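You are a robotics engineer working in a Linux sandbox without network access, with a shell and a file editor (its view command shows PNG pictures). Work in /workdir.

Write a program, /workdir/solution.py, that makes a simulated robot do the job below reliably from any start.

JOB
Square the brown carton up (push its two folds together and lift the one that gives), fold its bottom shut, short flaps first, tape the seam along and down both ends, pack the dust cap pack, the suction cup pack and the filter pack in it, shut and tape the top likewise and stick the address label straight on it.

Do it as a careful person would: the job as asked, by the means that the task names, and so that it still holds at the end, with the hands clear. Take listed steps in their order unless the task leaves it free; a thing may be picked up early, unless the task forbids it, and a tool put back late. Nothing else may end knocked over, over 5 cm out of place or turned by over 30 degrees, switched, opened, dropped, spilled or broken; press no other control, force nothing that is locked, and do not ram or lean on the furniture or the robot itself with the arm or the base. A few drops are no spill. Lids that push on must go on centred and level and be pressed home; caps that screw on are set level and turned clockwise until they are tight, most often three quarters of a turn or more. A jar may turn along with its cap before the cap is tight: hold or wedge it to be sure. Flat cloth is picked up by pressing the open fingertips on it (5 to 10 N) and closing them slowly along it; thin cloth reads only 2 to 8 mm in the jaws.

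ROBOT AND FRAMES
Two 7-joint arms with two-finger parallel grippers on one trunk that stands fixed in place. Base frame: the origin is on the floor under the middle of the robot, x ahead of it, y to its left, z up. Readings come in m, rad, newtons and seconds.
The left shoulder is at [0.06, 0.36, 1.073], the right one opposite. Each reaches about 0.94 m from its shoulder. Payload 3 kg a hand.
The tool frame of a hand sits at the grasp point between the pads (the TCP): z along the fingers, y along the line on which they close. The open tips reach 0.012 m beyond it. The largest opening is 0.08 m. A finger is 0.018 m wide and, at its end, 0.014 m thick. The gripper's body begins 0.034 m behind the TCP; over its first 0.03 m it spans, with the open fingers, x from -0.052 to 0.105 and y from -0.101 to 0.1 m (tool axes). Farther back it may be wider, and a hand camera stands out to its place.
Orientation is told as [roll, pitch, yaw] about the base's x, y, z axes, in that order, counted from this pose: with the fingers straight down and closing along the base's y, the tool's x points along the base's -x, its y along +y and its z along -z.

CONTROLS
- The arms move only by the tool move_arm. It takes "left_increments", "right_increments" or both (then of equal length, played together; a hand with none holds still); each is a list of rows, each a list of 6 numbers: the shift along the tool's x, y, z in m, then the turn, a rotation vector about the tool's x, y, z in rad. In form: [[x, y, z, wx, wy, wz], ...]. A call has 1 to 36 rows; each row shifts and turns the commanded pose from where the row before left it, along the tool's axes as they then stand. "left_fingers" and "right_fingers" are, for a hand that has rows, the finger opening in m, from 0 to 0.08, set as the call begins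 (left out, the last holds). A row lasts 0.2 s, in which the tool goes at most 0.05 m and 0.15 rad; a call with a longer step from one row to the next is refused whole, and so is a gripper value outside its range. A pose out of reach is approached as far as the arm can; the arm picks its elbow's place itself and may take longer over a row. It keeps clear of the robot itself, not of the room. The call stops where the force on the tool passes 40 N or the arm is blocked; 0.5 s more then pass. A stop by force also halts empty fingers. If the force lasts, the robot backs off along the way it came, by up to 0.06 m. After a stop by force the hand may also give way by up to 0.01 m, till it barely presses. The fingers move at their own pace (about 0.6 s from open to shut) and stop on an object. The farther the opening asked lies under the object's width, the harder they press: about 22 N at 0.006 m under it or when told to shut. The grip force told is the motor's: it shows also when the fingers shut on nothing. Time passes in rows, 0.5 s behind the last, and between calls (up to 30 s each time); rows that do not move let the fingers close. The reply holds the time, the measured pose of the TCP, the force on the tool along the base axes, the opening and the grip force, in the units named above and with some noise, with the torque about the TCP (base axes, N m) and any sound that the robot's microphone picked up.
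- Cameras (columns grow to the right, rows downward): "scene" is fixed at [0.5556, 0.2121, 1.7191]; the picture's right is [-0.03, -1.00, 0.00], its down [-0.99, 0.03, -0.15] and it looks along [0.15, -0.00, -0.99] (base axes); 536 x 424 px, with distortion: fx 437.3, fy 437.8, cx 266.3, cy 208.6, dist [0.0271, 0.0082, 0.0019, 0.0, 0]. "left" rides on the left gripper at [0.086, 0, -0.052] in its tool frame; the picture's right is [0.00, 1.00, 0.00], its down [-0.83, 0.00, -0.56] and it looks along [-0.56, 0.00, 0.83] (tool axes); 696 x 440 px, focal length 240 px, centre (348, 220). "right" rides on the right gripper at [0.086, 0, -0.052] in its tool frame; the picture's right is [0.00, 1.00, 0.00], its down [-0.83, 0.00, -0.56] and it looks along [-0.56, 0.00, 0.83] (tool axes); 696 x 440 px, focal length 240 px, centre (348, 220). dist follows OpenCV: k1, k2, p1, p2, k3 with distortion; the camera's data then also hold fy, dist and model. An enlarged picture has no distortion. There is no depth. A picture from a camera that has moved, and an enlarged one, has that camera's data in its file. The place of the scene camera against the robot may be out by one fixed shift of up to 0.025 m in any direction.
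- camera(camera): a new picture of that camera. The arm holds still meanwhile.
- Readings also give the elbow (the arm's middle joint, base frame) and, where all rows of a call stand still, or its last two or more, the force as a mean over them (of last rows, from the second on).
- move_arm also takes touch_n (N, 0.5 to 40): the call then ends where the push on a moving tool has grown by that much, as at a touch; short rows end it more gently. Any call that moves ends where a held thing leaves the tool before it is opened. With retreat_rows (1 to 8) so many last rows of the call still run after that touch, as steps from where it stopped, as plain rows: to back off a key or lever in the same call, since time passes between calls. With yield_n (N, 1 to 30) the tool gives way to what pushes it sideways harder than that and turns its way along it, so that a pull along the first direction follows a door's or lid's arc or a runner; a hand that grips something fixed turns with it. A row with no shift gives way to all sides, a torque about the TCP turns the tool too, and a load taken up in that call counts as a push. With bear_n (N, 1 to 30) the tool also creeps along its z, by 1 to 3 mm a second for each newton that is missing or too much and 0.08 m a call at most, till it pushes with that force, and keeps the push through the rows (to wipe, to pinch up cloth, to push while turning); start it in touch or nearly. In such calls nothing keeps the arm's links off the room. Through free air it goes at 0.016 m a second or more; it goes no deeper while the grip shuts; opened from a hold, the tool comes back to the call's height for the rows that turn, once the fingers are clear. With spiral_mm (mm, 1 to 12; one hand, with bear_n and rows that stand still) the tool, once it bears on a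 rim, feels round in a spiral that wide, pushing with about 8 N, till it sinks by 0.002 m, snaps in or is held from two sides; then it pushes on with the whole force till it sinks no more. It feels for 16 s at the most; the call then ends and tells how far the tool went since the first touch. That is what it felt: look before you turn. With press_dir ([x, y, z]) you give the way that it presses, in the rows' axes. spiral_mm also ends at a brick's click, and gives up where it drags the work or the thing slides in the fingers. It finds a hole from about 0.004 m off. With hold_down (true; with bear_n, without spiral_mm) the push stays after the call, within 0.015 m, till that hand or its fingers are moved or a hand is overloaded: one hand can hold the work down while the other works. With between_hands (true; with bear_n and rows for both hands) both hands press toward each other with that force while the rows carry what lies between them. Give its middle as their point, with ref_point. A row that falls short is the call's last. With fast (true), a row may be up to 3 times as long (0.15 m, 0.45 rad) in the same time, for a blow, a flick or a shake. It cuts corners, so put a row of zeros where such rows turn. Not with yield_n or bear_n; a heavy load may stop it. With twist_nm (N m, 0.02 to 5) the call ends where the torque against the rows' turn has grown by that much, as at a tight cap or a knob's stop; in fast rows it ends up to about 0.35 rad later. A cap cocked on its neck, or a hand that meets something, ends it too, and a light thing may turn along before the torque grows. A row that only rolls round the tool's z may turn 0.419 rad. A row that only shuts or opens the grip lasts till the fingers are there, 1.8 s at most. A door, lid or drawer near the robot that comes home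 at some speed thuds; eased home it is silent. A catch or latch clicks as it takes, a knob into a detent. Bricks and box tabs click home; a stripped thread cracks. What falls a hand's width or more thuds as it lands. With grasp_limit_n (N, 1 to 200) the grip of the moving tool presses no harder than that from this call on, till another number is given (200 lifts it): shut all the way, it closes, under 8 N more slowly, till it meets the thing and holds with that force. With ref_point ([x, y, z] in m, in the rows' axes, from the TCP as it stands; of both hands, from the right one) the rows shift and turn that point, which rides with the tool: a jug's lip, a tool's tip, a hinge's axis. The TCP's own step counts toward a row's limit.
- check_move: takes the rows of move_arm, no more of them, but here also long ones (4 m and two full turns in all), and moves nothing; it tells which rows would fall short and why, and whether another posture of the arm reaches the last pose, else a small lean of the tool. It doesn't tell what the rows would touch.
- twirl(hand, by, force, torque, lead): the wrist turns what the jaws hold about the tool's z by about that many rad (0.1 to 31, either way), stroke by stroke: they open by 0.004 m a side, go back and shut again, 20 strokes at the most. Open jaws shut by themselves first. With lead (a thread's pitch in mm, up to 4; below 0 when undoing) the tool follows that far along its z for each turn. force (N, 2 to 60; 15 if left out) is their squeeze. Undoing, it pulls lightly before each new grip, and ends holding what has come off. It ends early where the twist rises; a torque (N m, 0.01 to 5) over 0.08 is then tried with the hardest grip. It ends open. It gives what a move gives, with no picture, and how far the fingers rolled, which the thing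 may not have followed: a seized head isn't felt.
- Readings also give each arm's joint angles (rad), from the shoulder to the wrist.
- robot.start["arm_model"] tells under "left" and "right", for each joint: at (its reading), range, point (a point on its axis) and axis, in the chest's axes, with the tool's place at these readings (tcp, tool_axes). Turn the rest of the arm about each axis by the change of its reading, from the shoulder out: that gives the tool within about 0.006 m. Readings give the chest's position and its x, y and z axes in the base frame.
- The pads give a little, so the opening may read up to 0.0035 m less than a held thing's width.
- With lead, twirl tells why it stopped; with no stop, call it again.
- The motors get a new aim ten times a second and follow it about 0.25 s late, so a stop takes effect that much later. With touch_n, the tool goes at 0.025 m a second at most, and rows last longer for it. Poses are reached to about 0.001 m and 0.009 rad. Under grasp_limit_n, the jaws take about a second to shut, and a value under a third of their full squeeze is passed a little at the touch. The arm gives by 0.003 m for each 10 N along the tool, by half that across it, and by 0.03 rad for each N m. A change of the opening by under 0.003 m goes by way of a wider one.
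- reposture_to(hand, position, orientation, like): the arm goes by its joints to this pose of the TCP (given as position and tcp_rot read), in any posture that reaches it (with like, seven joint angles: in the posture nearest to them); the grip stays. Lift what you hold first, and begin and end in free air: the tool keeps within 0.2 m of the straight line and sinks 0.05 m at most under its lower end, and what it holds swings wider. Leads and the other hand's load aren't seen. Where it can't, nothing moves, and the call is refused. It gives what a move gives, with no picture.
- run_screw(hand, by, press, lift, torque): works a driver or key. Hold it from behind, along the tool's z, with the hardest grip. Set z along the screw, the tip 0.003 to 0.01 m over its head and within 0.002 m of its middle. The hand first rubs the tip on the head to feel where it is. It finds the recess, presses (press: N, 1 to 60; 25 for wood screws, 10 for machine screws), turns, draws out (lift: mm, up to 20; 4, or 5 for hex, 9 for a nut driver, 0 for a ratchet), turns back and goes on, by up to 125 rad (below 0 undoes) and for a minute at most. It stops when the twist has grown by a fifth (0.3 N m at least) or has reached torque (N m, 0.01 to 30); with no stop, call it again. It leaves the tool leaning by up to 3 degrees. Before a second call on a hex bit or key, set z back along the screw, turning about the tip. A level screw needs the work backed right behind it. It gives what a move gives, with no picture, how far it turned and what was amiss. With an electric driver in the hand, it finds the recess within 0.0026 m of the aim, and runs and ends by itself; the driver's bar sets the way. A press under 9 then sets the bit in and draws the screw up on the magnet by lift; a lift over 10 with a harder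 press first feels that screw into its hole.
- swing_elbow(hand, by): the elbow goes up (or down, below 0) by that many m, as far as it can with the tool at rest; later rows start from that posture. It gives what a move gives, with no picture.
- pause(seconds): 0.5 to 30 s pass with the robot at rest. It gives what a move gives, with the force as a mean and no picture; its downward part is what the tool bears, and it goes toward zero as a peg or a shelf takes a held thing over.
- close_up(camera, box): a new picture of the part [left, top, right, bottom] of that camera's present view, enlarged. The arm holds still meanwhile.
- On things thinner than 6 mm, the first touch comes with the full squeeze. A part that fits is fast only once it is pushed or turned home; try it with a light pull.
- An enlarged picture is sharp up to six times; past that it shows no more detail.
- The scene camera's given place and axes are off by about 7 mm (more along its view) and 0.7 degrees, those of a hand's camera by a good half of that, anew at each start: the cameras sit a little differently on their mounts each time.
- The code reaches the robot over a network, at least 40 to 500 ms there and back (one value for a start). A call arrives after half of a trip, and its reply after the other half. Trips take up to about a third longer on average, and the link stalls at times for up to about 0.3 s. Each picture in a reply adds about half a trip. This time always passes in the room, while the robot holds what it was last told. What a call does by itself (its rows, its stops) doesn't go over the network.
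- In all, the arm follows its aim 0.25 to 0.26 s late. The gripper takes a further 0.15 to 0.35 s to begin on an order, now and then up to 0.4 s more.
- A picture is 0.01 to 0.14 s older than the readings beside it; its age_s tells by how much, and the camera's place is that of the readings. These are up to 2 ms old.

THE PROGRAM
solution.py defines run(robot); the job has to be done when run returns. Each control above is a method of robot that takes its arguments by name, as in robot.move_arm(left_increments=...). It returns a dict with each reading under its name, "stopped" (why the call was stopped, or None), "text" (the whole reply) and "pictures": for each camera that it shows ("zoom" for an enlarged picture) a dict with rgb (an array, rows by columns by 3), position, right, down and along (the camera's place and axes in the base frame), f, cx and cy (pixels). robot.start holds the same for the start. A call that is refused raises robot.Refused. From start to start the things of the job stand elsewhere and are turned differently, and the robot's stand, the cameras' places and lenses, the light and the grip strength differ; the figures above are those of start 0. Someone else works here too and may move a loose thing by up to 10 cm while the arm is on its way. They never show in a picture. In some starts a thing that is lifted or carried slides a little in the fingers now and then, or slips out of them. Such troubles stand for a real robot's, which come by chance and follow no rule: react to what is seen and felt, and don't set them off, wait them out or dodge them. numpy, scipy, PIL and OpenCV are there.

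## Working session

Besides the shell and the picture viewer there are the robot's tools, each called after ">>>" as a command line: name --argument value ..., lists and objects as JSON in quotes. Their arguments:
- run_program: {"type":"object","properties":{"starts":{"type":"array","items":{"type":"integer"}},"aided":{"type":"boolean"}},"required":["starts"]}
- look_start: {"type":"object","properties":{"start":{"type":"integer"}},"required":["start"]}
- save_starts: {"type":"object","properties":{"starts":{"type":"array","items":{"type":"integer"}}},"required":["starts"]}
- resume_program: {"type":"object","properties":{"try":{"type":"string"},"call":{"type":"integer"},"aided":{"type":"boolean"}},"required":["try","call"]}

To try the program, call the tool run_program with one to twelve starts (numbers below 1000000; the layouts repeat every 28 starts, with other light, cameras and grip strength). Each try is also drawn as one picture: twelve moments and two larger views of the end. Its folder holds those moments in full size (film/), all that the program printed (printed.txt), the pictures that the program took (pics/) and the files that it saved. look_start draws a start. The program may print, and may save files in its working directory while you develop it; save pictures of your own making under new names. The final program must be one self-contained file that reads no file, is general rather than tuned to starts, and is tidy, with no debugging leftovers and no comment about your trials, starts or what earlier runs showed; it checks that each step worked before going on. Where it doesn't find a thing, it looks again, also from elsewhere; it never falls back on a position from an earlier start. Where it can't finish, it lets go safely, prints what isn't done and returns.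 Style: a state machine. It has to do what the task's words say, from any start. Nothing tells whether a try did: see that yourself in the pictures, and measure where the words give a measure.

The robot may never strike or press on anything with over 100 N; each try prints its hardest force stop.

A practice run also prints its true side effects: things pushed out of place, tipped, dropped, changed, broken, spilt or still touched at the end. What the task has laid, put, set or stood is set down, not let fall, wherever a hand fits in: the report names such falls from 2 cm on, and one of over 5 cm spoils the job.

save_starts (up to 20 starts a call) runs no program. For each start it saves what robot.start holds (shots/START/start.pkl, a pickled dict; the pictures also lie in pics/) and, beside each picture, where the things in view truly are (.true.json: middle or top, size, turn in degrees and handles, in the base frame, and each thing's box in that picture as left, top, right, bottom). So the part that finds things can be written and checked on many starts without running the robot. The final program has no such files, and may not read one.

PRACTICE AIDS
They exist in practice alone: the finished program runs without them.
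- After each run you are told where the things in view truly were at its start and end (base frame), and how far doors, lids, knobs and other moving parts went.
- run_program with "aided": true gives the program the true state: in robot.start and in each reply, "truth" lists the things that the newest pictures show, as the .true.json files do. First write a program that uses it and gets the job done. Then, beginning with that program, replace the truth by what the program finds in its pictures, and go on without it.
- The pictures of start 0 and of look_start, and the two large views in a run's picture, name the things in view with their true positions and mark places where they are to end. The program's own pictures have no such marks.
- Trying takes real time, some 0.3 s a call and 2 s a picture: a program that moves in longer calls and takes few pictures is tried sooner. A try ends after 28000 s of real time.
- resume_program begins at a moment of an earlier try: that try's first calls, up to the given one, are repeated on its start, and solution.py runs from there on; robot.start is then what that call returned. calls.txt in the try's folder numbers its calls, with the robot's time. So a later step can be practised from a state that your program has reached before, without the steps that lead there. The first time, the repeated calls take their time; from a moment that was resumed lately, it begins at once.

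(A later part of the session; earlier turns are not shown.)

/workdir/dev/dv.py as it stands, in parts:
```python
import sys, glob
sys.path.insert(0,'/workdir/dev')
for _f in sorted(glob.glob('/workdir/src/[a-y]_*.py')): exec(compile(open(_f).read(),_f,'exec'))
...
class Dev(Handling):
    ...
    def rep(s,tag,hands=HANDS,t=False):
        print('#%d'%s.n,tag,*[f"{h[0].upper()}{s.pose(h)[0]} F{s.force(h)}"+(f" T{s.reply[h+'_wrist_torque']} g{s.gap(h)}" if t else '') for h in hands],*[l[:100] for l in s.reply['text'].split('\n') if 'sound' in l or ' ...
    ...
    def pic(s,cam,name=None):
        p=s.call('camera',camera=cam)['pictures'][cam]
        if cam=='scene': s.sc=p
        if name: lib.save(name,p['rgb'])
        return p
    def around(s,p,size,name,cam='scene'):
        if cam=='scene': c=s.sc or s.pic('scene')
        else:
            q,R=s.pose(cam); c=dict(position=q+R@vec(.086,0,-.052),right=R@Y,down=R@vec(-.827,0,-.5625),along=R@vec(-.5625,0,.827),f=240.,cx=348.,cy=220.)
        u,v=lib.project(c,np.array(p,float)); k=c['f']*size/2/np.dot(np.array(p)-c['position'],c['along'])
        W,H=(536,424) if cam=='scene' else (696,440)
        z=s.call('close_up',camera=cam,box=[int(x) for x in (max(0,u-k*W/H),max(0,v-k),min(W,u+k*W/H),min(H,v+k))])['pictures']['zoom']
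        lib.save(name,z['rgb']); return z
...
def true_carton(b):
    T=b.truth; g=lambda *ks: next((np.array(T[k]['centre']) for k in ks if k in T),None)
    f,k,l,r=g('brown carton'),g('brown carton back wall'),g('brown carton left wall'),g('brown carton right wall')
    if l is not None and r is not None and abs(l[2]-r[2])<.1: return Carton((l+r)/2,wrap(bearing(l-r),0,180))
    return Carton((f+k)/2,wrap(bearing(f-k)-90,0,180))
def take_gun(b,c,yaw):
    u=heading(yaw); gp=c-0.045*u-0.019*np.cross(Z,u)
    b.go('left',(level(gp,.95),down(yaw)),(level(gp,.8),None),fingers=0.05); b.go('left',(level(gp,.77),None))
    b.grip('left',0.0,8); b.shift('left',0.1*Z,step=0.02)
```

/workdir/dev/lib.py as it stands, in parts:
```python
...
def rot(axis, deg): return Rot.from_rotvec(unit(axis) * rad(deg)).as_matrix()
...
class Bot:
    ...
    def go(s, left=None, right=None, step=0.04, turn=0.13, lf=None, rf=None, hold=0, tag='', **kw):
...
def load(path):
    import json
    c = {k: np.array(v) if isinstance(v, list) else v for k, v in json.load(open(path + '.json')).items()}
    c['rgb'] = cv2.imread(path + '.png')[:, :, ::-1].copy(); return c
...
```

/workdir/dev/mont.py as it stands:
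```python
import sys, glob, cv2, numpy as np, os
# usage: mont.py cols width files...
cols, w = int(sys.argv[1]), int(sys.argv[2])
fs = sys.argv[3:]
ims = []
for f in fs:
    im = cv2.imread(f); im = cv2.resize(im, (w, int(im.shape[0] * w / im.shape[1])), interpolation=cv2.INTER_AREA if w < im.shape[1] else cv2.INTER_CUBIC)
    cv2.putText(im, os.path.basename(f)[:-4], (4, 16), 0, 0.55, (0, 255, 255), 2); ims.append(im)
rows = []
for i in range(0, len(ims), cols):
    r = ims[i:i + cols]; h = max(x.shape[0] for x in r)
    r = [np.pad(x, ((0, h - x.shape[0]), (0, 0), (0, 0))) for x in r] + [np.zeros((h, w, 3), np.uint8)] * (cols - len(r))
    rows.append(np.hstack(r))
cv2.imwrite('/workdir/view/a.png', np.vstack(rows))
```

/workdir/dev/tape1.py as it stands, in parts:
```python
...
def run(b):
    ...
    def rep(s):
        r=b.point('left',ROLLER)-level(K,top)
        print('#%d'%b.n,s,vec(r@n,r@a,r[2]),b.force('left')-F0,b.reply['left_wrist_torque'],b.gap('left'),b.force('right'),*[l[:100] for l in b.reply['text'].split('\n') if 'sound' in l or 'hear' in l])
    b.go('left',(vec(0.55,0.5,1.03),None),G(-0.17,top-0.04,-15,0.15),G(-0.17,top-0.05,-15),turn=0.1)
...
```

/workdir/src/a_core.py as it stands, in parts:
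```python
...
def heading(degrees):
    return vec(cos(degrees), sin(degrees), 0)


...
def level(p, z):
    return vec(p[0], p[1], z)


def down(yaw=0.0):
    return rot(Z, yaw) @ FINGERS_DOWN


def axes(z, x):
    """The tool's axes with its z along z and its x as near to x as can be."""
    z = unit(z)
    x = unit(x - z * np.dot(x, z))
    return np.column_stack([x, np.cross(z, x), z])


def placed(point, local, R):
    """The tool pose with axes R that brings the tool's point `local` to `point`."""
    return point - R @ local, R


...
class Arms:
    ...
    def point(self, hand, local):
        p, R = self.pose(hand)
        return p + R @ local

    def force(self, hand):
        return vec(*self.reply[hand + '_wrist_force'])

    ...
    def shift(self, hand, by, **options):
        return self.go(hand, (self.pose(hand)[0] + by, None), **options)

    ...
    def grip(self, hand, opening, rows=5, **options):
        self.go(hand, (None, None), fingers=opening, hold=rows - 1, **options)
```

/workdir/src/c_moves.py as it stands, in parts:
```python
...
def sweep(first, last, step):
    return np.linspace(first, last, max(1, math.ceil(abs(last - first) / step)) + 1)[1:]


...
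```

>>> resume_program --try "034_start10" --call 106 --aided true

```text
start 10: the program ran to its end; ended at 512 s after 30 calls; force stops 0; side effects: spares carton back bottom is still touched; spares carton front bottom is still touched; picture: runs/035_start10/film.png
truly, at the start (base frame, m): dust cap pack middle [0.645, 0.002, 0.76], turned -34.0 degrees; brown carton inside top [0.602, 0.356, 0.818], turned -89.0 degrees; suction cup pack middle [0.82, -0.082, 0.758], turned 80.0 degrees; filter pack middle [0.662, -0.128, 0.756], turned 153.0 degrees; address label middle [0.866, 0.04, 0.815], turned -85.0 degrees; brown carton left bottom flap middle [0.561, 0.391, 0.748], turned to 0.0 degrees (shut 90.0, open 0.0); brown carton left wall middle [0.644, 0.392, 0.748], turned to 2.0 degrees (shut 90.0, open 0.0); brown carton front bottom flap middle [0.558, 0.356, 0.742], turned to 0.0 degrees (shut 90.0, open 0.0); brown carton left top flap middle [0.726, 0.393, 0.748], turned to 0.0 degrees (shut 90.0, open 0.0); brown carton front top flap middle [0.73, 0.358, 0.742], turned to 0.0 degrees (shut 90.0, open 0.0); brown carton back bottom flap middle [0.56, 0.206, 0.751], turned to 0.0 degrees (shut 90.0, open 0.0); brown carton back wall middle [0.646, 0.207, 0.751], turned to 178.0 degrees (shut 90.0, open 0.0); brown carton right bottom flap middle [0.564, 0.171, 0.744], turned to -0.0 degrees (shut 90.0, open 0.0); brown carton right wall middle [0.647, 0.172, 0.744], turned to 2.0 degrees (shut 90.0, open 0.0); brown carton back top flap middle [0.732, 0.208, 0.751], turned to 0.0 degrees (shut 90.0, open 0.0); brown carton right top flap middle [0.729, 0.173, 0.744], turned to -0.0 degrees (shut 90.0, open 0.0)
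truly, at the end (base frame, m): brown carton middle [0.592, 0.231, 0.864], turned -148.0 degrees; brown carton inside top [0.633, 0.166, 0.906], turned -148.0 degrees; suction cup pack middle [0.82, -0.082, 0.758], turned 80.0 degrees; filter pack middle [0.662, -0.128, 0.756], turned 153.0 degrees; address label middle [0.866, 0.04, 0.815], turned -85.0 degrees; brown carton back bottom flap middle [0.651, 0.132, 0.912], turned to 89.4 degrees (shut 90.0, open 0.0); brown carton front bottom flap middle [0.612, 0.198, 0.912], turned to 90.3 degrees (shut 90.0, open 0.0); brown carton right bottom flap middle [0.569, 0.125, 0.908], turned to 90.0 degrees (shut 90.0, open 0.0); brown carton left bottom flap middle [0.694, 0.205, 0.908], turned to 90.0 degrees (shut 90.0, open 0.0); brown carton back wall middle [0.671, 0.099, 0.864], turned to 90.9 degrees (shut 90.0, open 0.0); red tape gun middle [0.711, 0.601, 0.788], turned 3.0 degrees; brown carton right wall middle [0.537, 0.105, 0.864], turned to 89.0 degrees (shut 90.0, open 0.0); brown carton left wall middle [0.727, 0.224, 0.864], turned to 89.0 degrees (shut 90.0, open 0.0); brown carton front top flap middle [0.594, 0.227, 0.777], turned to 6.7 degrees (shut 90.0, open 0.0); brown carton right top flap middle [0.537, 0.106, 0.781], turned to 0.8 degrees (shut 90.0, open 0.0); brown carton left top flap middle [0.727, 0.224, 0.781], turned to 0.0 degrees (shut 90.0, open 0.0)
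truly, parts that move: brown carton left bottom flap turns from 90 (shut) to 0 (open) degrees: 0 at the start, 0 to 90 on the way, 90 at the end; brown carton left wall turns from 90 (shut) to 0 (open) degrees: 2 at the start, 2 to 89.1 on the way, 89 at the end; brown carton front bottom flap turns from 90 (shut) to 0 (open) degrees: 0 at the start, 0 to 90.3 on the way, 90.3 at the end; brown carton left top flap turns from 90 (shut) to 0 (open) degrees: 0 at the start, 0 to 0 on the way, 0 at the end; brown carton front top flap turns from 90 (shut) to 0 (open) degrees: 0 at the start, -1.7 to 6.8 on the way, 6.7 at the end; brown carton back bottom flap turns from 90 (shut) to 0 (open) degrees: 0 at the start, 0 to 90.3 on the way, 89.4 at the end; brown carton back wall turns from 90 (shut) to 0 (open) degrees: 178 at the start, 90.9 to 178 on the way, 90.9 at the end; brown carton right bottom flap turns from 90 (shut) to 0 (open) degrees: -0 at the start, -0 to 90 on the way, 90 at the end
[0.6295 0.1645 0.864 ] 32.19573393471326
#4 at tip [-0.0777  0.1219] F [0.2 1.7] [-1.6  1.5] [2.7, 0.0, 89.1, 89.0, 0.9, 0.8] 0.0
#6 bear tip [-0.0771  0.1214] F [0.2 1. ] [-0.7  9.8] [3.2, 0.0, 89.0, 88.9, 0.9, 0.8] 0.0
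#8 10 tip [-0.0651  0.12  ] F [1.6 0.6] [-2.2  9.9] [11.7, 0.0, 89.0, 88.9, 0.4, 1.3] 0.0011
#10 20 tip [-0.0516  0.1165] F [0.5 0.8] [-1.2 10.4] [21.8, 0.0, 88.9, 88.8, 0.0, 1.7] 0.0011
#12 30 tip [-0.0404  0.1084] F [0.5 1.7] [0.5 8. ] [33.2, 0.0, 88.9, 88.8, 0.2, 1.5] 0.0011
#14 left tip [-0.0404  0.1076] F [0.2 0.4] [0.1 7.7] [33.8, 0.0, 83.0, 87.2, 0.2, 1.5] 0.0011
#17 both tip [-0.0443  0.1041] F [6.1 4. ] [-5.6  1. ] [38.0, 20.5, 84.4, 86.9, 4.7, 0.2] -0.0064
#19 slid tip [-0.0498  0.101 ] F [3.5 3.4] [-1.3  6.3] [38.9, 16.2, 84.6, 87.0, 5.6, -1.7] -0.0126
#21 shut tip [-0.0213  0.0562] F [2.2 8.2] [-2.1  6.8] [90.3, 90.3, 90.0, 90.0, 3.2, 0.7] -0.0094
#26 held tip [0.006  0.0552] F [-0.8  0.2] [-2.4 12.5] [89.3, 90.3, 90.0, 90.0, -2.5, 6.7] -0.0011
calls 30
```

View /workdir/runs/035_start10/film.png

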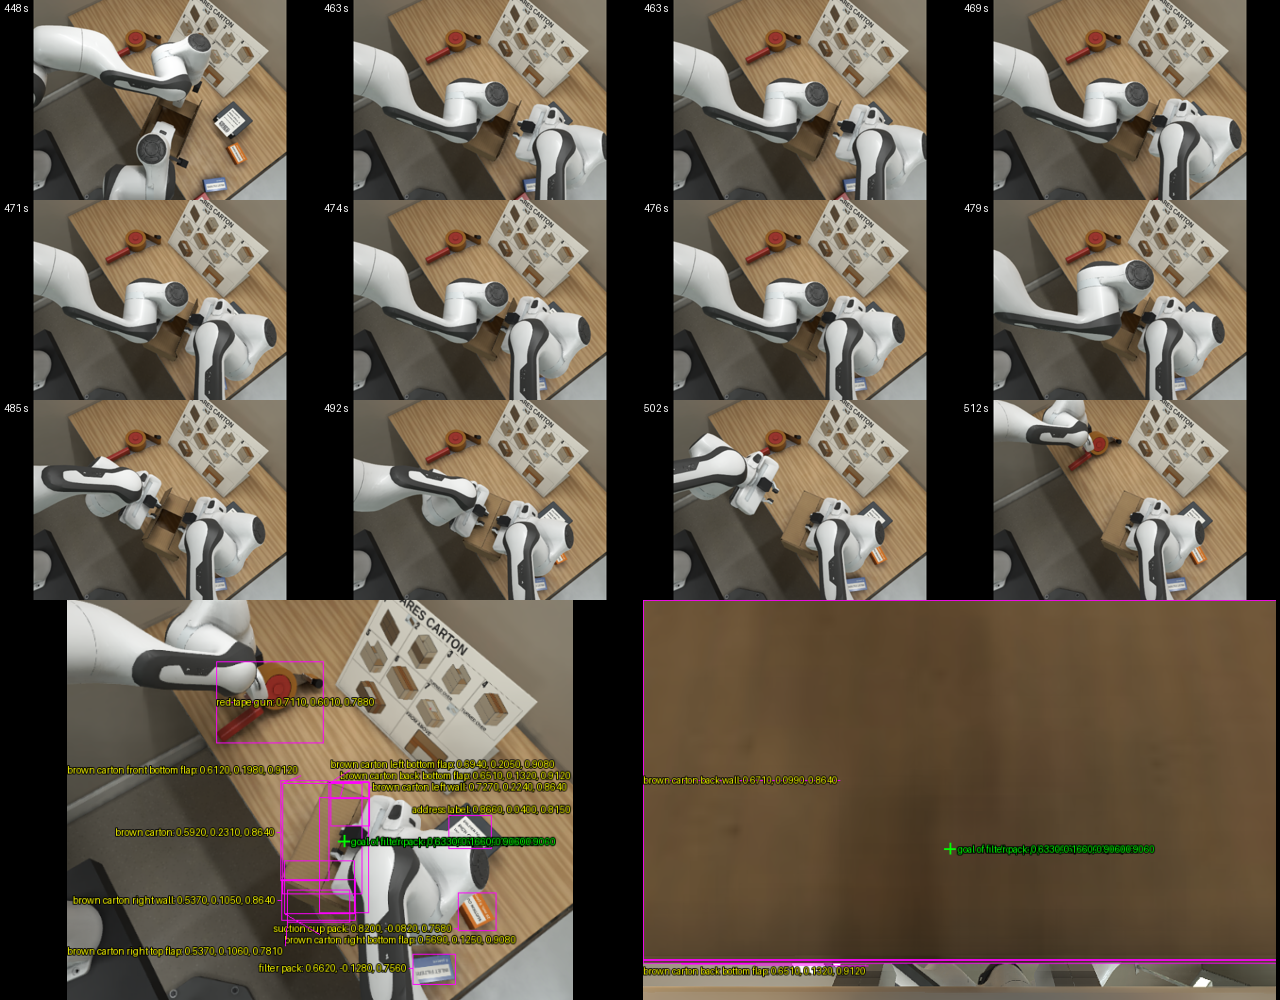

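```bash
cd /workdir; grep -h -A8 'tape gun' shots/10/pics/*.true.json | tr -d ' \n' | cut -c1-400; echo; ls runs/035_start10 runs/035_start10/film; tail -8 runs/035_start10/calls.txt; python3 dev/mont.py 3 600 runs/035_start10/film/*09*.png runs/035_start10/film/*1[01]*.png
```

```text
runs/035_start10:
calls.txt
film
film.png
pics
printed.txt
solution.py

runs/035_start10/film:
00_448s.png
01_463s.png
02_463s.png
03_469s.png
04_471s.png
05_474s.png
06_476s.png
07_479s.png
08_485s.png
09_492s.png
10_502s.png
11_512s.png
129 498.0 s move_arm
130 499.7 s move_arm
131 502.0 s move_arm
132 502.2 s camera
133 506.1 s move_arm
134 507.8 s move_arm
135 510.5 s move_arm
136 512.2 s move_arm
```

```bash
cd /workdir; python3 - <<'E'
import json,glob
for s in (0,10,11):
  for f in glob.glob(f'shots/{s}/pics/*scene*.true.json'):
    d=json.load(open(f)); d=d if isinstance(d,list) else d.get('things',d)
    print(s,[ (t['name'],t.get('centre'),t.get('yaw')) for t in d if 'gun' in t['name'] or 'feeder' in t['name']])
E
cat runs/029_start10/printed.txt | cut -c1-300 | head -5; python3 dev/mont.py 2 700 runs/035_start10/film/10_502s.png runs/035_start10/film/11_512s.png
```

```text
0 []
10 []
11 []
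#4 grip L[0.6769 0.6316 0.7686] F[-0.4 -0.3  0.5] T[0.02, 0.24, 0.04] g0.022
#8 near [-0.1326  0.0001 -0.048 ] [0. 0. 0.] [-0.03, -0.01, 0.01] 0.022 [-1.2 -0.7 14.4]
#9 touch [-0.1211  0.0015 -0.0508] [0.2 1.1 0.6] [-0.04, 0.0, -0.03] 0.022 [ 0.7 -0.5  4.9]
#10 press [-0.1204  0.0014 -0.0524] [-2.9 -0.2 -1.2] [-0.03, 0.48, -0.06] 0.022 [ 1.4 -0.6  5.3]
#11 up [-0.1199  0.0006 -0.0381] [-2.8  0.7 -1.1] [-0.06, 0.67, -0.03] 0.022 [1.1 0.7 5.6] heard: rip
```

View /workdir/view/a.png

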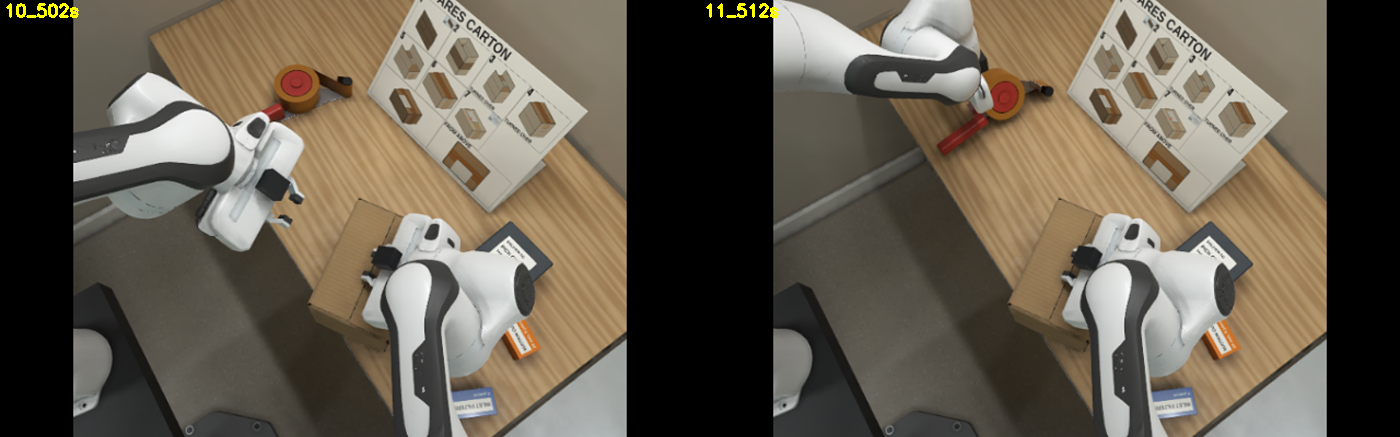

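```bash
cd /workdir; cat > solution.py <<'E'
import sys; sys.path.insert(0,'/workdir/dev')
from dv import *
@dev
def run(b):
    c=vec(0.723,0.649,0.769); yaw=-2
    u=heading(yaw); gp=c-0.045*u-0.019*np.cross(Z,u)
    def A(t,n=None):
        b.pic('left',n); g=b.truth.get('red tape gun',{}); b.rep(t,['left'],True); print('   ',g.get('centre'),g.get('yaw'),g.get('tilt'))
    b.go('left',(level(gp,.95),down(yaw)),fingers=0.05); A('over','a1')
    b.go('left',(level(gp,.8),None)); A('low','a2')
    b.go('left',(level(gp,.77),None)); A('at')
    b.grip('left',0.0,8); A('grip'); b.shift('left',0.1*Z,step=0.02); A('up','a3')
E
```

```text
(no output)
```

>>> resume_program --try "035_start10" --call 132 --aided true

```text
start 10: the program ran to its end; ended at 516 s after 10 calls; force stops 0; side effects: spares carton back bottom is still touched; spares carton front bottom is still touched; tape gun is still touched; picture: runs/036_start10/film.png
truly, at the start (base frame, m): dust cap pack middle [0.645, 0.002, 0.76], turned -34.0 degrees; brown carton inside top [0.602, 0.356, 0.818], turned -89.0 degrees; suction cup pack middle [0.82, -0.082, 0.758], turned 80.0 degrees; filter pack middle [0.662, -0.128, 0.756], turned 153.0 degrees; address label middle [0.866, 0.04, 0.815], turned -85.0 degrees; brown carton left bottom flap middle [0.561, 0.391, 0.748], turned to 0.0 degrees (shut 90.0, open 0.0); brown carton left wall middle [0.644, 0.392, 0.748], turned to 2.0 degrees (shut 90.0, open 0.0); brown carton front bottom flap middle [0.558, 0.356, 0.742], turned to 0.0 degrees (shut 90.0, open 0.0); brown carton left top flap middle [0.726, 0.393, 0.748], turned to 0.0 degrees (shut 90.0, open 0.0); brown carton front top flap middle [0.73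, 0.358, 0.742], turned to 0.0 degrees (shut 90.0, open 0.0); brown carton back bottom flap middle [0.56, 0.206, 0.751], turned to 0.0 degrees (shut 90.0, open 0.0); brown carton back wall middle [0.646, 0.207, 0.751], turned to 178.0 degrees (shut 90.0, open 0.0); brown carton right bottom flap middle [0.564, 0.171, 0.744], turned to -0.0 degrees (shut 90.0, open 0.0); brown carton right wall middle [0.647, 0.172, 0.744], turned to 2.0 degrees (shut 90.0, open 0.0); brown carton back top flap middle [0.732, 0.208, 0.751], turned to 0.0 degrees (shut 90.0, open 0.0); brown carton right top flap middle [0.729, 0.173, 0.744], turned to -0.0 degrees (shut 90.0, open 0.0)
truly, at the end (base frame, m): brown carton middle [0.592, 0.231, 0.864], turned -148.0 degrees; brown carton inside top [0.633, 0.166, 0.906], turned -148.0 degrees; suction cup pack middle [0.82, -0.082, 0.758], turned 80.0 degrees; filter pack middle [0.662, -0.128, 0.756], turned 153.0 degrees; address label middle [0.866, 0.04, 0.815], turned -85.0 degrees; brown carton back bottom flap middle [0.651, 0.132, 0.912], turned to 89.4 degrees (shut 90.0, open 0.0); brown carton front bottom flap middle [0.612, 0.198, 0.912], turned to 90.3 degrees (shut 90.0, open 0.0); brown carton right bottom flap middle [0.569, 0.126, 0.908], turned to 90.0 degrees (shut 90.0, open 0.0); red tape gun middle [0.723, 0.648, 0.867], turned -2.0 degrees; brown carton left bottom flap middle [0.694, 0.205, 0.908], turned to 90.0 degrees (shut 90.0, open 0.0); brown carton back wall middle [0.671, 0.099, 0.864], turned to 90.9 degrees (shut 90.0, open 0.0); brown carton right wall middle [0.537, 0.106, 0.864], turned to 89.0 degrees (shut 90.0, open 0.0); brown carton left wall middle [0.726, 0.224, 0.864], turned to 89.0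 degrees (shut 90.0, open 0.0); brown carton right top flap middle [0.537, 0.106, 0.781], turned to 0.8 degrees (shut 90.0, open 0.0); label feeder middle [0.892, 0.042, 0.777], turned -85.0 degrees; carton leaflet middle [1.023, 0.372, 0.873], turned -84.0 degrees
truly, parts that move: brown carton left bottom flap turns from 90 (shut) to 0 (open) degrees: 0 at the start, 0 to 90 on the way, 90 at the end; brown carton left wall turns from 90 (shut) to 0 (open) degrees: 2 at the start, 2 to 89.1 on the way, 89 at the end; brown carton front bottom flap turns from 90 (shut) to 0 (open) degrees: 0 at the start, 0 to 90.3 on the way, 90.3 at the end; brown carton left top flap turns from 90 (shut) to 0 (open) degrees: 0 at the start, 0 to 0 on the way, 0 at the end; brown carton front top flap turns from 90 (shut) to 0 (open) degrees: 0 at the start, -1.7 to 6.7 on the way, 6.7 at the end; brown carton back bottom flap turns from 90 (shut) to 0 (open) degrees: 0 at the start, 0 to 90.3 on the way, 89.4 at the end; brown carton back wall turns from 90 (shut) to 0 (open) degrees: 178 at the start, 90.9 to 178 on the way, 90.9 at the end; brown carton right bottom flap turns from 90 (shut) to 0 (open) degrees: -0 at the start, -0 to 90 on the way, 90 at the end
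#2 over L[0.6776 0.6276 0.9506] F[-1.  0.  1.] T[0.02, 0.0, -0.01] g0.0495
    None None None
#4 low L[0.6792 0.6332 0.8032] F[-0.3 -0.5 -0.4] T[-0.03, 0.0, -0.01] g0.0495
    [0.723, 0.649, 0.769] -2.0 0
#6 at L[0.6763 0.6327 0.7686] F[ 0.  -0.2  0.1] T[-0.02, -0.01, -0.04] g0.0495
    [0.723, 0.649, 0.769] -2.0 0
#8 grip L[0.6763 0.6324 0.7689] F[ 0.9  0.2 -0.2] T[0.07, -0.09, -0.01] g0.022
    [0.724, 0.648, 0.769] -2.0 0
#10 up L[0.6759 0.6319 0.8662] F[ 0.1  1.1 -3.7] T[-0.08, 0.28, 0.0] g0.022
    [0.723, 0.647, 0.866] -2.0 1
calls 10
```

```bash
cd /workdir; cat > solution.py <<'E'
import sys; sys.path.insert(0,'/workdir/dev')
from dv import *
@dev
def run(b):
    b.pic('scene'); C=true_carton(b); top=0.9145; n,a=C.along,C.across; print(C.middle,C.yaw)
    def G(s,z,lean,side=0):
        return placed(level(C.at(s,side),top+z),ROLLER,rot(a,lean)@axes(-a,Z))
    F0=b.force('left')
    def rep(s):
        r=b.point('left',ROLLER)-level(C.middle,top); F=b.force('left')-F0; Fr=b.force('right'); snd=[l[:100] for l in b.reply['text'].split('\n') if 'hear' in l]
        b.pic('scene'); T=b.truth; c=true_carton(b).middle-C.middle
        print('#%d'%b.n,s,vec(r@n,r@a,r[2]),vec(F@n,F@a,F[2]).round(1),round(np.dot(b.reply['left_wrist_torque'],a),2),vec(Fr@n,Fr@a,Fr[2]).round(1),[T['brown carton %s flap'%k]['now'] for k in ('back bottom','front bottom')],vec(c@n,c@a),*snd)
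    b.shift('right',0.035*n,step=0.004,hold=3,bear_n=10,press=-Z); b.shift('right',0*n,hold=6,bear_n=13,press=-Z,hold_down=True)
    b.go('left',(vec(0.55,0.5,1.03),None),G(-0.17,-0.03,-15,0.15),G(-0.17,-0.05,-15),turn=0.1)
    b.go('left',G(-0.134,-0.05,-15),hold=8); F0=b.force('left'); rep('near')
    b.go('left',G(-0.124,-0.05,-15),step=0.002)
    b.shift('left',0*n,hold=8,bear_n=4,press=n); rep('press')
    b.shift('left',0.048*Z,step=0.003,bear_n=4,press=n); rep('up')
    s0=(b.point('left',ROLLER)-C.middle)@n
    b.go('left',*[G(-0.114-(-0.114-s0)*cos(t),0.011*sin(t),-15+t/6) for t in sweep(0,90,15)],G(-0.105,0.011,0),step=0.003); rep('edge')
    b.shift('left',0.02*n,step=0.003,hold=3,bear_n=6,press=-Z); rep('on top')
    b.around(C.at(-0.08,0,0.05),0.3,'a1')
    b.shift('right',-0.05*a,step=0.004,bear_n=8,press=-Z); b.shift('right',0*n,hold=6,bear_n=12,press=-Z,hold_down=True); rep('aside')
    for i in range(3):
        b.shift('left',0.063*n,step=0.005,bear_n=6,press=-Z); rep('top')
    b.around(C.at(0,0,0.05),0.35,'a2'); b.pic('right','a3'); print(b.reply['left_joint angles'],b.reply['right_joint angles'])
E
```

```text
(no output)
```

>>> resume_program --try "036_start10" --call 142 --aided true

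```text
start 10: the program ran to its end; ended at 517 s after 3 calls; force stops 0; side effects: spares carton back bottom is still touched; spares carton front bottom is still touched; picture: runs/037_start10/film.png
truly, at the start (base frame, m): dust cap pack middle [0.645, 0.002, 0.76], turned -34.0 degrees; brown carton inside top [0.602, 0.356, 0.818], turned -89.0 degrees; suction cup pack middle [0.82, -0.082, 0.758], turned 80.0 degrees; filter pack middle [0.662, -0.128, 0.756], turned 153.0 degrees; address label middle [0.866, 0.04, 0.815], turned -85.0 degrees; brown carton left bottom flap middle [0.561, 0.391, 0.748], turned to 0.0 degrees (shut 90.0, open 0.0); brown carton left wall middle [0.644, 0.392, 0.748], turned to 2.0 degrees (shut 90.0, open 0.0); brown carton front bottom flap middle [0.558, 0.356, 0.742], turned to 0.0 degrees (shut 90.0, open 0.0); brown carton left top flap middle [0.726, 0.393, 0.748], turned to 0.0 degrees (shut 90.0, open 0.0); brown carton front top flap middle [0.73, 0.358, 0.742], turned to 0.0 degrees (shut 90.0, open 0.0); brown carton back bottom flap middle [0.56, 0.206, 0.751], turned to 0.0 degrees (shut 90.0, open 0.0); brown carton back wall middle [0.646, 0.207, 0.751], turned to 178.0 degrees (shut 90.0, open 0.0); brown carton right bottom flap middle [0.564, 0.171, 0.744], turned to -0.0 degrees (shut 90.0, open 0.0); brown carton right wall middle [0.647, 0.172, 0.744], turned to 2.0 degrees (shut 90.0, open 0.0); brown carton back top flap middle [0.732, 0.208, 0.751], turned to 0.0 degrees (shut 90.0, open 0.0); brown carton right top flap middle [0.729, 0.173, 0.744], turned to -0.0 degrees (shut 90.0, open 0.0)
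truly, at the end (base frame, m): brown carton middle [0.592, 0.231, 0.864], turned -148.0 degrees; brown carton inside top [0.633, 0.166, 0.906], turned -148.0 degrees; suction cup pack middle [0.82, -0.082, 0.758], turned 80.0 degrees; filter pack middle [0.662, -0.128, 0.756], turned 153.0 degrees; address label middle [0.866, 0.04, 0.815], turned -85.0 degrees; brown carton back bottom flap middle [0.652, 0.132, 0.914], turned to 87.4 degrees (shut 90.0, open 0.0); brown carton front bottom flap middle [0.613, 0.198, 0.913], turned to 88.5 degrees (shut 90.0, open 0.0); brown carton right bottom flap middle [0.57, 0.125, 0.908], turned to 89.6 degrees (shut 90.0, open 0.0); brown carton left bottom flap middle [0.694, 0.205, 0.908], turned to 89.6 degrees (shut 90.0, open 0.0); brown carton back wall middle [0.672, 0.099, 0.864], turned to 90.9 degrees (shut 90.0, open 0.0); brown carton right wall middle [0.538, 0.105, 0.864], turned to 89.1 degrees (shut 90.0, open 0.0); red tape gun middle [0.695, 0.55, 0.767], turned 26.0 degrees; brown carton right top flap middle [0.538, 0.106, 0.781], turned to 0.8 degrees (shut 90.0, open 0.0); label feeder middle [0.892, 0.042, 0.777], turned -85.0 degrees; carton leaflet middle [1.023, 0.372, 0.873], turned -84.0 degrees
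truly, parts that move: brown carton left bottom flap turns from 90 (shut) to 0 (open) degrees: 0 at the start, 0 to 90 on the way, 89.6 at the end; brown carton left wall turns from 90 (shut) to 0 (open) degrees: 2 at the start, 2 to 89.1 on the way, 89.1 at the end; brown carton front bottom flap turns from 90 (shut) to 0 (open) degrees: 0 at the start, 0 to 90.3 on the way, 88.5 at the end; brown carton left top flap turns from 90 (shut) to 0 (open) degrees: 0 at the start, 0 to 0 on the way, 0 at the end; brown carton front top flap turns from 90 (shut) to 0 (open) degrees: 0 at the start, 0 to 6.8 on the way, 6.7 at the end; brown carton back bottom flap turns from 90 (shut) to 0 (open) degrees: 0 at the start, 0 to 89.4 on the way, 87.4 at the end; brown carton back wall turns from 90 (shut) to 0 (open) degrees: 178 at the start, 90.9 to 178 on the way, 90.9 at the end; brown carton right bottom flap turns from 90 (shut) to 0 (open) degrees: -0 at the start, -0 to 90 on the way, 89.6 at the end
[0.632  0.1645 0.864 ] 32.05956359809292
TROUBLE stopped in row 1 (left hand): the held thing left the tool; the commanded pose is now the measured one []
#2 at L[0.6772 0.6323 0.8671] F[-0.7  0.2  0.6] T[0.0, 0.02, -0.01] g0.0 R[0.6311 0.162  0.9303] F[ 1.4 -1.1  5.5] T[0.0, -0.03, -0.01] g0.0298
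#2  bbf=87.4 fbf=88.4 lbf=89.6 lw=89.1 rbf=89.6 rtf=0.8 b[0.592, 0.231, 0.864] b[0.672, 0.099, 0.864] l[0.727, 0.225, 0.864] r[0.538, 0.105, 0.864] -148.0 90
calls 3
```

```bash
cd /workdir; python3 - <<'E'
s=open('solution.py').read()
s=s.replace("    F0=b.force('left')\n","    F0=b.force('left')\n    b.shift('left',0.1*Z-0.1*X); b.pic('left','a0'); g=b.truth['red tape gun']; print(g); take_gun(b,vec(*g['centre']),g['yaw'])\n")
s=s.replace("    b.shift('right',0.035*n,step=0.004,hold=3,bear_n=10,press=-Z); b.shift","    b.shift('right',0.035*n,step=0.004,hold=3,bear_n=10,press=-Z); b.shift")
open('solution.py','w').write(s)
E
```

```text
(no output)
```

>>> resume_program --try "037_start10" --call 145 --aided true

```text
start 10: the program ran to its end; ended at 522 s after 5 calls; force stops 1, the hardest at 40 N; side effects: spares carton back bottom is still touched; spares carton front bottom is still touched; tape gun is still touched; picture: runs/038_start10/film.png
truly, at the start (base frame, m): dust cap pack middle [0.645, 0.002, 0.76], turned -34.0 degrees; brown carton inside top [0.602, 0.356, 0.818], turned -89.0 degrees; suction cup pack middle [0.82, -0.082, 0.758], turned 80.0 degrees; filter pack middle [0.662, -0.128, 0.756], turned 153.0 degrees; address label middle [0.866, 0.04, 0.815], turned -85.0 degrees; brown carton left bottom flap middle [0.561, 0.391, 0.748], turned to 0.0 degrees (shut 90.0, open 0.0); brown carton left wall middle [0.644, 0.392, 0.748], turned to 2.0 degrees (shut 90.0, open 0.0); brown carton front bottom flap middle [0.558, 0.356, 0.742], turned to 0.0 degrees (shut 90.0, open 0.0); brown carton left top flap middle [0.726, 0.393, 0.748], turned to 0.0 degrees (shut 90.0, open 0.0); brown carton front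 top flap middle [0.73, 0.358, 0.742], turned to 0.0 degrees (shut 90.0, open 0.0); brown carton back bottom flap middle [0.56, 0.206, 0.751], turned to 0.0 degrees (shut 90.0, open 0.0); brown carton back wall middle [0.646, 0.207, 0.751], turned to 178.0 degrees (shut 90.0, open 0.0); brown carton right bottom flap middle [0.564, 0.171, 0.744], turned to -0.0 degrees (shut 90.0, open 0.0); brown carton right wall middle [0.647, 0.172, 0.744], turned to 2.0 degrees (shut 90.0, open 0.0); brown carton back top flap middle [0.732, 0.208, 0.751], turned to 0.0 degrees (shut 90.0, open 0.0); brown carton right top flap middle [0.729, 0.173, 0.744], turned to -0.0 degrees (shut 90.0, open 0.0)
truly, at the end (base frame, m): brown carton middle [0.592, 0.231, 0.864], turned -148.0 degrees; brown carton inside top [0.633, 0.166, 0.906], turned -148.0 degrees; suction cup pack middle [0.82, -0.082, 0.758], turned 80.0 degrees; filter pack middle [0.662, -0.128, 0.756], turned 153.0 degrees; address label middle [0.866, 0.04, 0.815], turned -85.0 degrees; brown carton back bottom flap middle [0.652, 0.132, 0.915], turned to 85.6 degrees (shut 90.0, open 0.0); brown carton front bottom flap middle [0.612, 0.199, 0.914], turned to 86.9 degrees (shut 90.0, open 0.0); brown carton right bottom flap middle [0.57, 0.126, 0.909], turned to 89.5 degrees (shut 90.0, open 0.0); brown carton left bottom flap middle [0.694, 0.205, 0.908], turned to 89.5 degrees (shut 90.0, open 0.0); red tape gun middle [0.695, 0.55, 0.767], turned 26.0 degrees; brown carton back wall middle [0.672, 0.1, 0.864], turned to 90.9 degrees (shut 90.0, open 0.0); brown carton right wall middle [0.537, 0.106, 0.864], turned to 89.1 degrees (shut 90.0, open 0.0); brown carton left wall middle [0.727, 0.225, 0.864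], turned to 89.1 degrees (shut 90.0, open 0.0); brown carton front top flap middle [0.593, 0.229, 0.778], turned to 3.5 degrees (shut 90.0, open 0.0); brown carton right top flap middle [0.538, 0.106, 0.781], turned to 0.8 degrees (shut 90.0, open 0.0); brown carton left top flap middle [0.727, 0.225, 0.781], turned to 0.0 degrees (shut 90.0, open 0.0)
truly, parts that move: brown carton left bottom flap turns from 90 (shut) to 0 (open) degrees: 0 at the start, 0 to 90 on the way, 89.5 at the end; brown carton left wall turns from 90 (shut) to 0 (open) degrees: 2 at the start, 2 to 89.1 on the way, 89.1 at the end; brown carton front bottom flap turns from 90 (shut) to 0 (open) degrees: 0 at the start, 0 to 90.3 on the way, 86.9 at the end; brown carton left top flap turns from 90 (shut) to 0 (open) degrees: 0 at the start, 0 to 0 on the way, 0 at the end; brown carton front top flap turns from 90 (shut) to 0 (open) degrees: 0 at the start, 0 to 4.3 on the way, 3.5 at the end; brown carton back bottom flap turns from 90 (shut) to 0 (open) degrees: 0 at the start, 0 to 89.4 on the way, 85.6 at the end; brown carton back wall turns from 90 (shut) to 0 (open) degrees: 178 at the start, 90.9 to 178 on the way, 90.9 at the end; brown carton right bottom flap turns from 90 (shut) to 0 (open) degrees: -0 at the start, -0 to 90 on the way, 89.5 at the end
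[0.632 0.165 0.864] 31.218402764346408
{'name': 'red tape gun', 'centre': [0.695, 0.55, 0.767], 'size': [0.307, 0.125, 0.058], 'yaw': 26.0, 'tilt': 176, 'foot_top_z': [0.727, 0.808], 'handles': [[0.603, 0.524, 0.761]]}
TROUBLE stopped in row 8 (left hand): the force on the tool passed its limit at 40 N (the readings are from after the stop); the commanded pose is now the measured one []
#4 at L[0.6634 0.5087 0.8063] F[ 0.2 -0.9  1.8] T[0.04, -0.02, -0.04] g0.0495 R[0.6308 0.1623 0.9323] F[0.8 0.4 4.2] T[0.02, 0.02, -0.02] g0.0293
#4  bbf=85.6 fbf=86.9 ftf=3.5 lbf=89.5 ltf=0.0 lw=89.1 rbf=89.5 rtf=0.8 b[0.592, 0.231, 0.864] b[0.672, 0.1, 0.864] l[0.727, 0.225, 0.864] r[0.537, 0.106, 0.864] -148.0 90
calls 5
```

```bash
cd /workdir; cat >> dev/dv.py <<'E'
def take_gun2(b,lift=0.1):
    g=b.truth['red tape gun']; c=vec(*g['centre']); yaw=g['yaw']; way=1 if g['tilt']<90 else -1
    u=heading(yaw); gp=c-0.045*u-way*0.019*np.cross(Z,u)
    b.go('left',(level(gp,.9),down(yaw)),(level(gp,.82),None),fingers=0.05); b.go('left',(level(gp,.77),None),step=0.02)
    b.grip('left',0.0,8); b.shift('left',lift*Z,step=0.02); return way
E
cat > dev/tape2.py <<'E'
import sys; sys.path.insert(0,'/workdir/dev')
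from dv import *
@dev
def run(b):
    b.shift('left',0.1*Z-0.1*X); b.pic('left')
    b.pic('scene'); C=true_carton(b); top=0.9145; a=C.across; print(C.middle,C.yaw)
    way=take_gun2(b); n=way*C.along; RO=ROLLER*vec(1,way,1)
    def G(s,z,lean,side=0):
        return placed(level(C.middle+s*n+side*a,top+z),RO,rot(a,way*lean)@axes(-a,Z))
    F0=b.force('left')
    def rep(s):
        r=b.point('left',RO)-level(C.middle,top); F=b.force('left')-F0; Fr=b.force('right'); snd=[l[:100] for l in b.reply['text'].split('\n') if 'hear' in l]
        b.pic('scene'); T=b.truth; c=true_carton(b).middle-C.middle
        print('#%d'%b.n,s,vec(r@n,r@a,r[2]),vec(F@n,F@a,F[2]).round(1),round(np.dot(b.reply['left_wrist_torque'],a),2),vec(Fr@n,Fr@a,Fr[2]).round(1),[T['brown carton %s flap'%k]['now'] for k in ('back bottom','front bottom')],vec(c@n,c@a),*snd)
    b.shift('right',0*n,hold=6,bear_n=10,press=-Z)
    b.shift('right',0.035*n,step=0.004,hold=3,bear_n=10,press=-Z); b.shift('right',0*n,hold=6,bear_n=13,press=-Z,hold_down=True)
    b.go('left',(vec(0.55,0.5,1.03),None),G(-0.17,-0.03,-15,0.15),G(-0.17,-0.05,-15),turn=0.1)
    b.go('left',G(-0.134,-0.05,-15),hold=8); F0=b.force('left'); rep('near')
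    b.go('left',G(-0.124,-0.05,-15),step=0.002)
    b.shift('left',0*n,hold=8,bear_n=4,press=n); rep('press')
    b.shift('left',0.048*Z,step=0.003,bear_n=4,press=n); rep('up')
    s0=(b.point('left',RO)-C.middle)@n
    b.go('left',*[G(-0.114-(-0.114-s0)*cos(t),0.011*sin(t),-15+t/6) for t in sweep(0,90,15)],G(-0.105,0.011,0),step=0.003); rep('edge')
    b.shift('left',0.02*n,step=0.003,hold=3,bear_n=6,press=-Z); rep('on top')
    b.around(C.middle-0.08*n+0.05*Z,0.3,'a1')
    b.shift('right',-0.05*a,step=0.004,bear_n=8,press=-Z); b.shift('right',0*n,hold=6,bear_n=12,press=-Z,hold_down=True); rep('aside')
    for i in range(3):
        b.shift('left',0.063*n,step=0.005,bear_n=6,press=-Z); rep('top')
    b.around(C.at(0,0,0.05),0.35,'a2'); b.pic('right','a3'); print(b.reply['left_joint angles'],b.reply['right_joint angles'])
E
cp dev/tape2.py solution.py
```

```text
(no output)
```

>>> resume_program --try "037_start10" --call 145 --aided true

```text
start 10: the program ran to its end; ended at 523 s after 6 calls; force stops 1, the hardest at 42 N; side effects: spares carton back bottom is still touched; spares carton front bottom is still touched; tape gun is still touched; picture: runs/039_start10/film.png
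truly, at the start (base frame, m): dust cap pack middle [0.645, 0.002, 0.76], turned -34.0 degrees; brown carton inside top [0.602, 0.356, 0.818], turned -89.0 degrees; suction cup pack middle [0.82, -0.082, 0.758], turned 80.0 degrees; filter pack middle [0.662, -0.128, 0.756], turned 153.0 degrees; address label middle [0.866, 0.04, 0.815], turned -85.0 degrees; brown carton left bottom flap middle [0.561, 0.391, 0.748], turned to 0.0 degrees (shut 90.0, open 0.0); brown carton left wall middle [0.644, 0.392, 0.748], turned to 2.0 degrees (shut 90.0, open 0.0); brown carton front bottom flap middle [0.558, 0.356, 0.742], turned to 0.0 degrees (shut 90.0, open 0.0); brown carton left top flap middle [0.726, 0.393, 0.748], turned to 0.0 degrees (shut 90.0, open 0.0); brown carton front top flap middle [0.73, 0.358, 0.742], turned to 0.0 degrees (shut 90.0, open 0.0); brown carton back bottom flap middle [0.56, 0.206, 0.751], turned to 0.0 degrees (shut 90.0, open 0.0); brown carton back wall middle [0.646, 0.207, 0.751], turned to 178.0 degrees (shut 90.0, open 0.0); brown carton right bottom flap middle [0.564, 0.171, 0.744], turned to -0.0 degrees (shut 90.0, open 0.0); brown carton right wall middle [0.647, 0.172, 0.744], turned to 2.0 degrees (shut 90.0, open 0.0); brown carton back top flap middle [0.732, 0.208, 0.751], turned to 0.0 degrees (shut 90.0, open 0.0); brown carton right top flap middle [0.729, 0.173, 0.744], turned to -0.0 degrees (shut 90.0, open 0.0)
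truly, at the end (base frame, m): brown carton middle [0.592, 0.231, 0.864], turned -148.0 degrees; brown carton inside top [0.633, 0.166, 0.906], turned -148.0 degrees; suction cup pack middle [0.82, -0.082, 0.758], turned 80.0 degrees; filter pack middle [0.662, -0.128, 0.756], turned 153.0 degrees; address label middle [0.866, 0.04, 0.815], turned -85.0 degrees; brown carton back bottom flap middle [0.652, 0.132, 0.915], turned to 85.4 degrees (shut 90.0, open 0.0); brown carton front bottom flap middle [0.612, 0.199, 0.914], turned to 86.8 degrees (shut 90.0, open 0.0); brown carton right bottom flap middle [0.57, 0.126, 0.909], turned to 89.5 degrees (shut 90.0, open 0.0); brown carton left bottom flap middle [0.694, 0.205, 0.909], turned to 89.5 degrees (shut 90.0, open 0.0); red tape gun middle [0.699, 0.557, 0.767], turned 26.0 degrees; brown carton back wall middle [0.672, 0.1, 0.864], turned to 90.9 degrees (shut 90.0, open 0.0); brown carton right wall middle [0.537, 0.106, 0.864], turned to 89.1 degrees (shut 90.0, open 0.0); brown carton left wall middle [0.727, 0.225, 0.864], turned to 89.1 degrees (shut 90.0, open 0.0); brown carton front top flap middle [0.593, 0.229, 0.778], turned to 2.8 degrees (shut 90.0, open 0.0); brown carton right top flap middle [0.538, 0.106, 0.781], turned to 0.8 degrees (shut 90.0, open 0.0); brown carton left top flap middle [0.727, 0.225, 0.782], turned to 0.0 degrees (shut 90.0, open 0.0)
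truly, parts that move: brown carton left bottom flap turns from 90 (shut) to 0 (open) degrees: 0 at the start, 0 to 90 on the way, 89.5 at the end; brown carton left wall turns from 90 (shut) to 0 (open) degrees: 2 at the start, 2 to 89.1 on the way, 89.1 at the end; brown carton front bottom flap turns from 90 (shut) to 0 (open) degrees: 0 at the start, 0 to 90.3 on the way, 86.8 at the end; brown carton left top flap turns from 90 (shut) to 0 (open) degrees: 0 at the start, 0 to 0 on the way, 0 at the end; brown carton front top flap turns from 90 (shut) to 0 (open) degrees: 0 at the start, 0 to 3.8 on the way, 2.8 at the end; brown carton back bottom flap turns from 90 (shut) to 0 (open) degrees: 0 at the start, 0 to 89.4 on the way, 85.4 at the end; brown carton back wall turns from 90 (shut) to 0 (open) degrees: 178 at the start, 90.9 to 178 on the way, 90.9 at the end; brown carton right bottom flap turns from 90 (shut) to 0 (open) degrees: -0 at the start, -0 to 90 on the way, 89.5 at the end
[0.6315 0.165  0.864 ] 32.41230661835121
TROUBLE stopped in row 3 (left hand): the force on the tool passed its limit at 42 N (the readings are from after the stop); the commanded pose is now the measured one []
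#5 at L[0.6527 0.5503 0.8055] F[-0.2 -0.7  3.6] T[-0.06, -0.08, -0.02] g0.0495 R[0.6309 0.1627 0.9326] F[ 1.7 -1.6  4.8] T[-0.01, 0.01, 0.01] g0.0292
#5  bbf=85.4 fbf=86.8 ftf=2.8 lbf=89.5 ltf=0.0 lw=89.1 rbf=89.5 rtf=0.8 b[0.592, 0.231, 0.864] b[0.672, 0.1, 0.864] l[0.727, 0.225, 0.864] r[0.537, 0.106, 0.864] -148.0 90
calls 6
```

```bash
cd /workdir; ls runs/039_start10/pics runs/038_start10/*.png; python3 dev/mont.py 3 600 runs/038_start10/a0.png runs/039_start10/film/11*.png runs/036_start10/a2.png
```

```text
runs/038_start10/a0.png
runs/038_start10/film.png
runs/038_start10/zz.png

runs/039_start10/pics:
187_scene.json
187_scene.png
189_left.json
189_left.png
190_scene.json
190_scene.png
193_scene.json
193_scene.png
```

View /workdir/view/a.png

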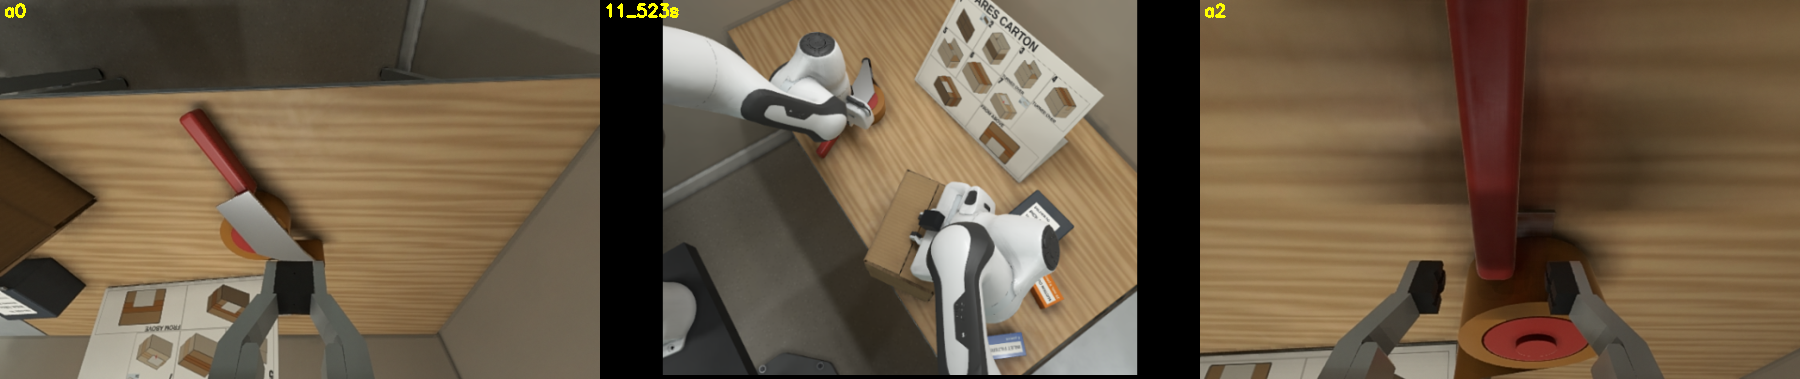

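```bash
cd /workdir; python3 - <<'E'
s=open('dev/dv.py').read()
s=s.replace("u=heading(yaw); gp=c-0.045*u-way*0.019*np.cross(Z,u)","u=heading(yaw); gp=c-(0.045 if way>0 else 0.075)*u-way*0.019*np.cross(Z,u)")
s=s.replace("b.go('left',(level(gp,.77),None),step=0.02)","b.go('left',(level(gp,.77 if way>0 else .767),None),step=0.02)")
open('dev/dv.py','w').write(s)
s=open('dev/tape2.py').read()
s=s.replace("RO=ROLLER*vec(1,way,1)","RO=vec(-0.1866 if way>0 else -0.2166,-0.032*way,0)")
open('dev/tape2.py','w').write(s)
E
cp dev/tape2.py solution.py
```

```text
(no output)
```

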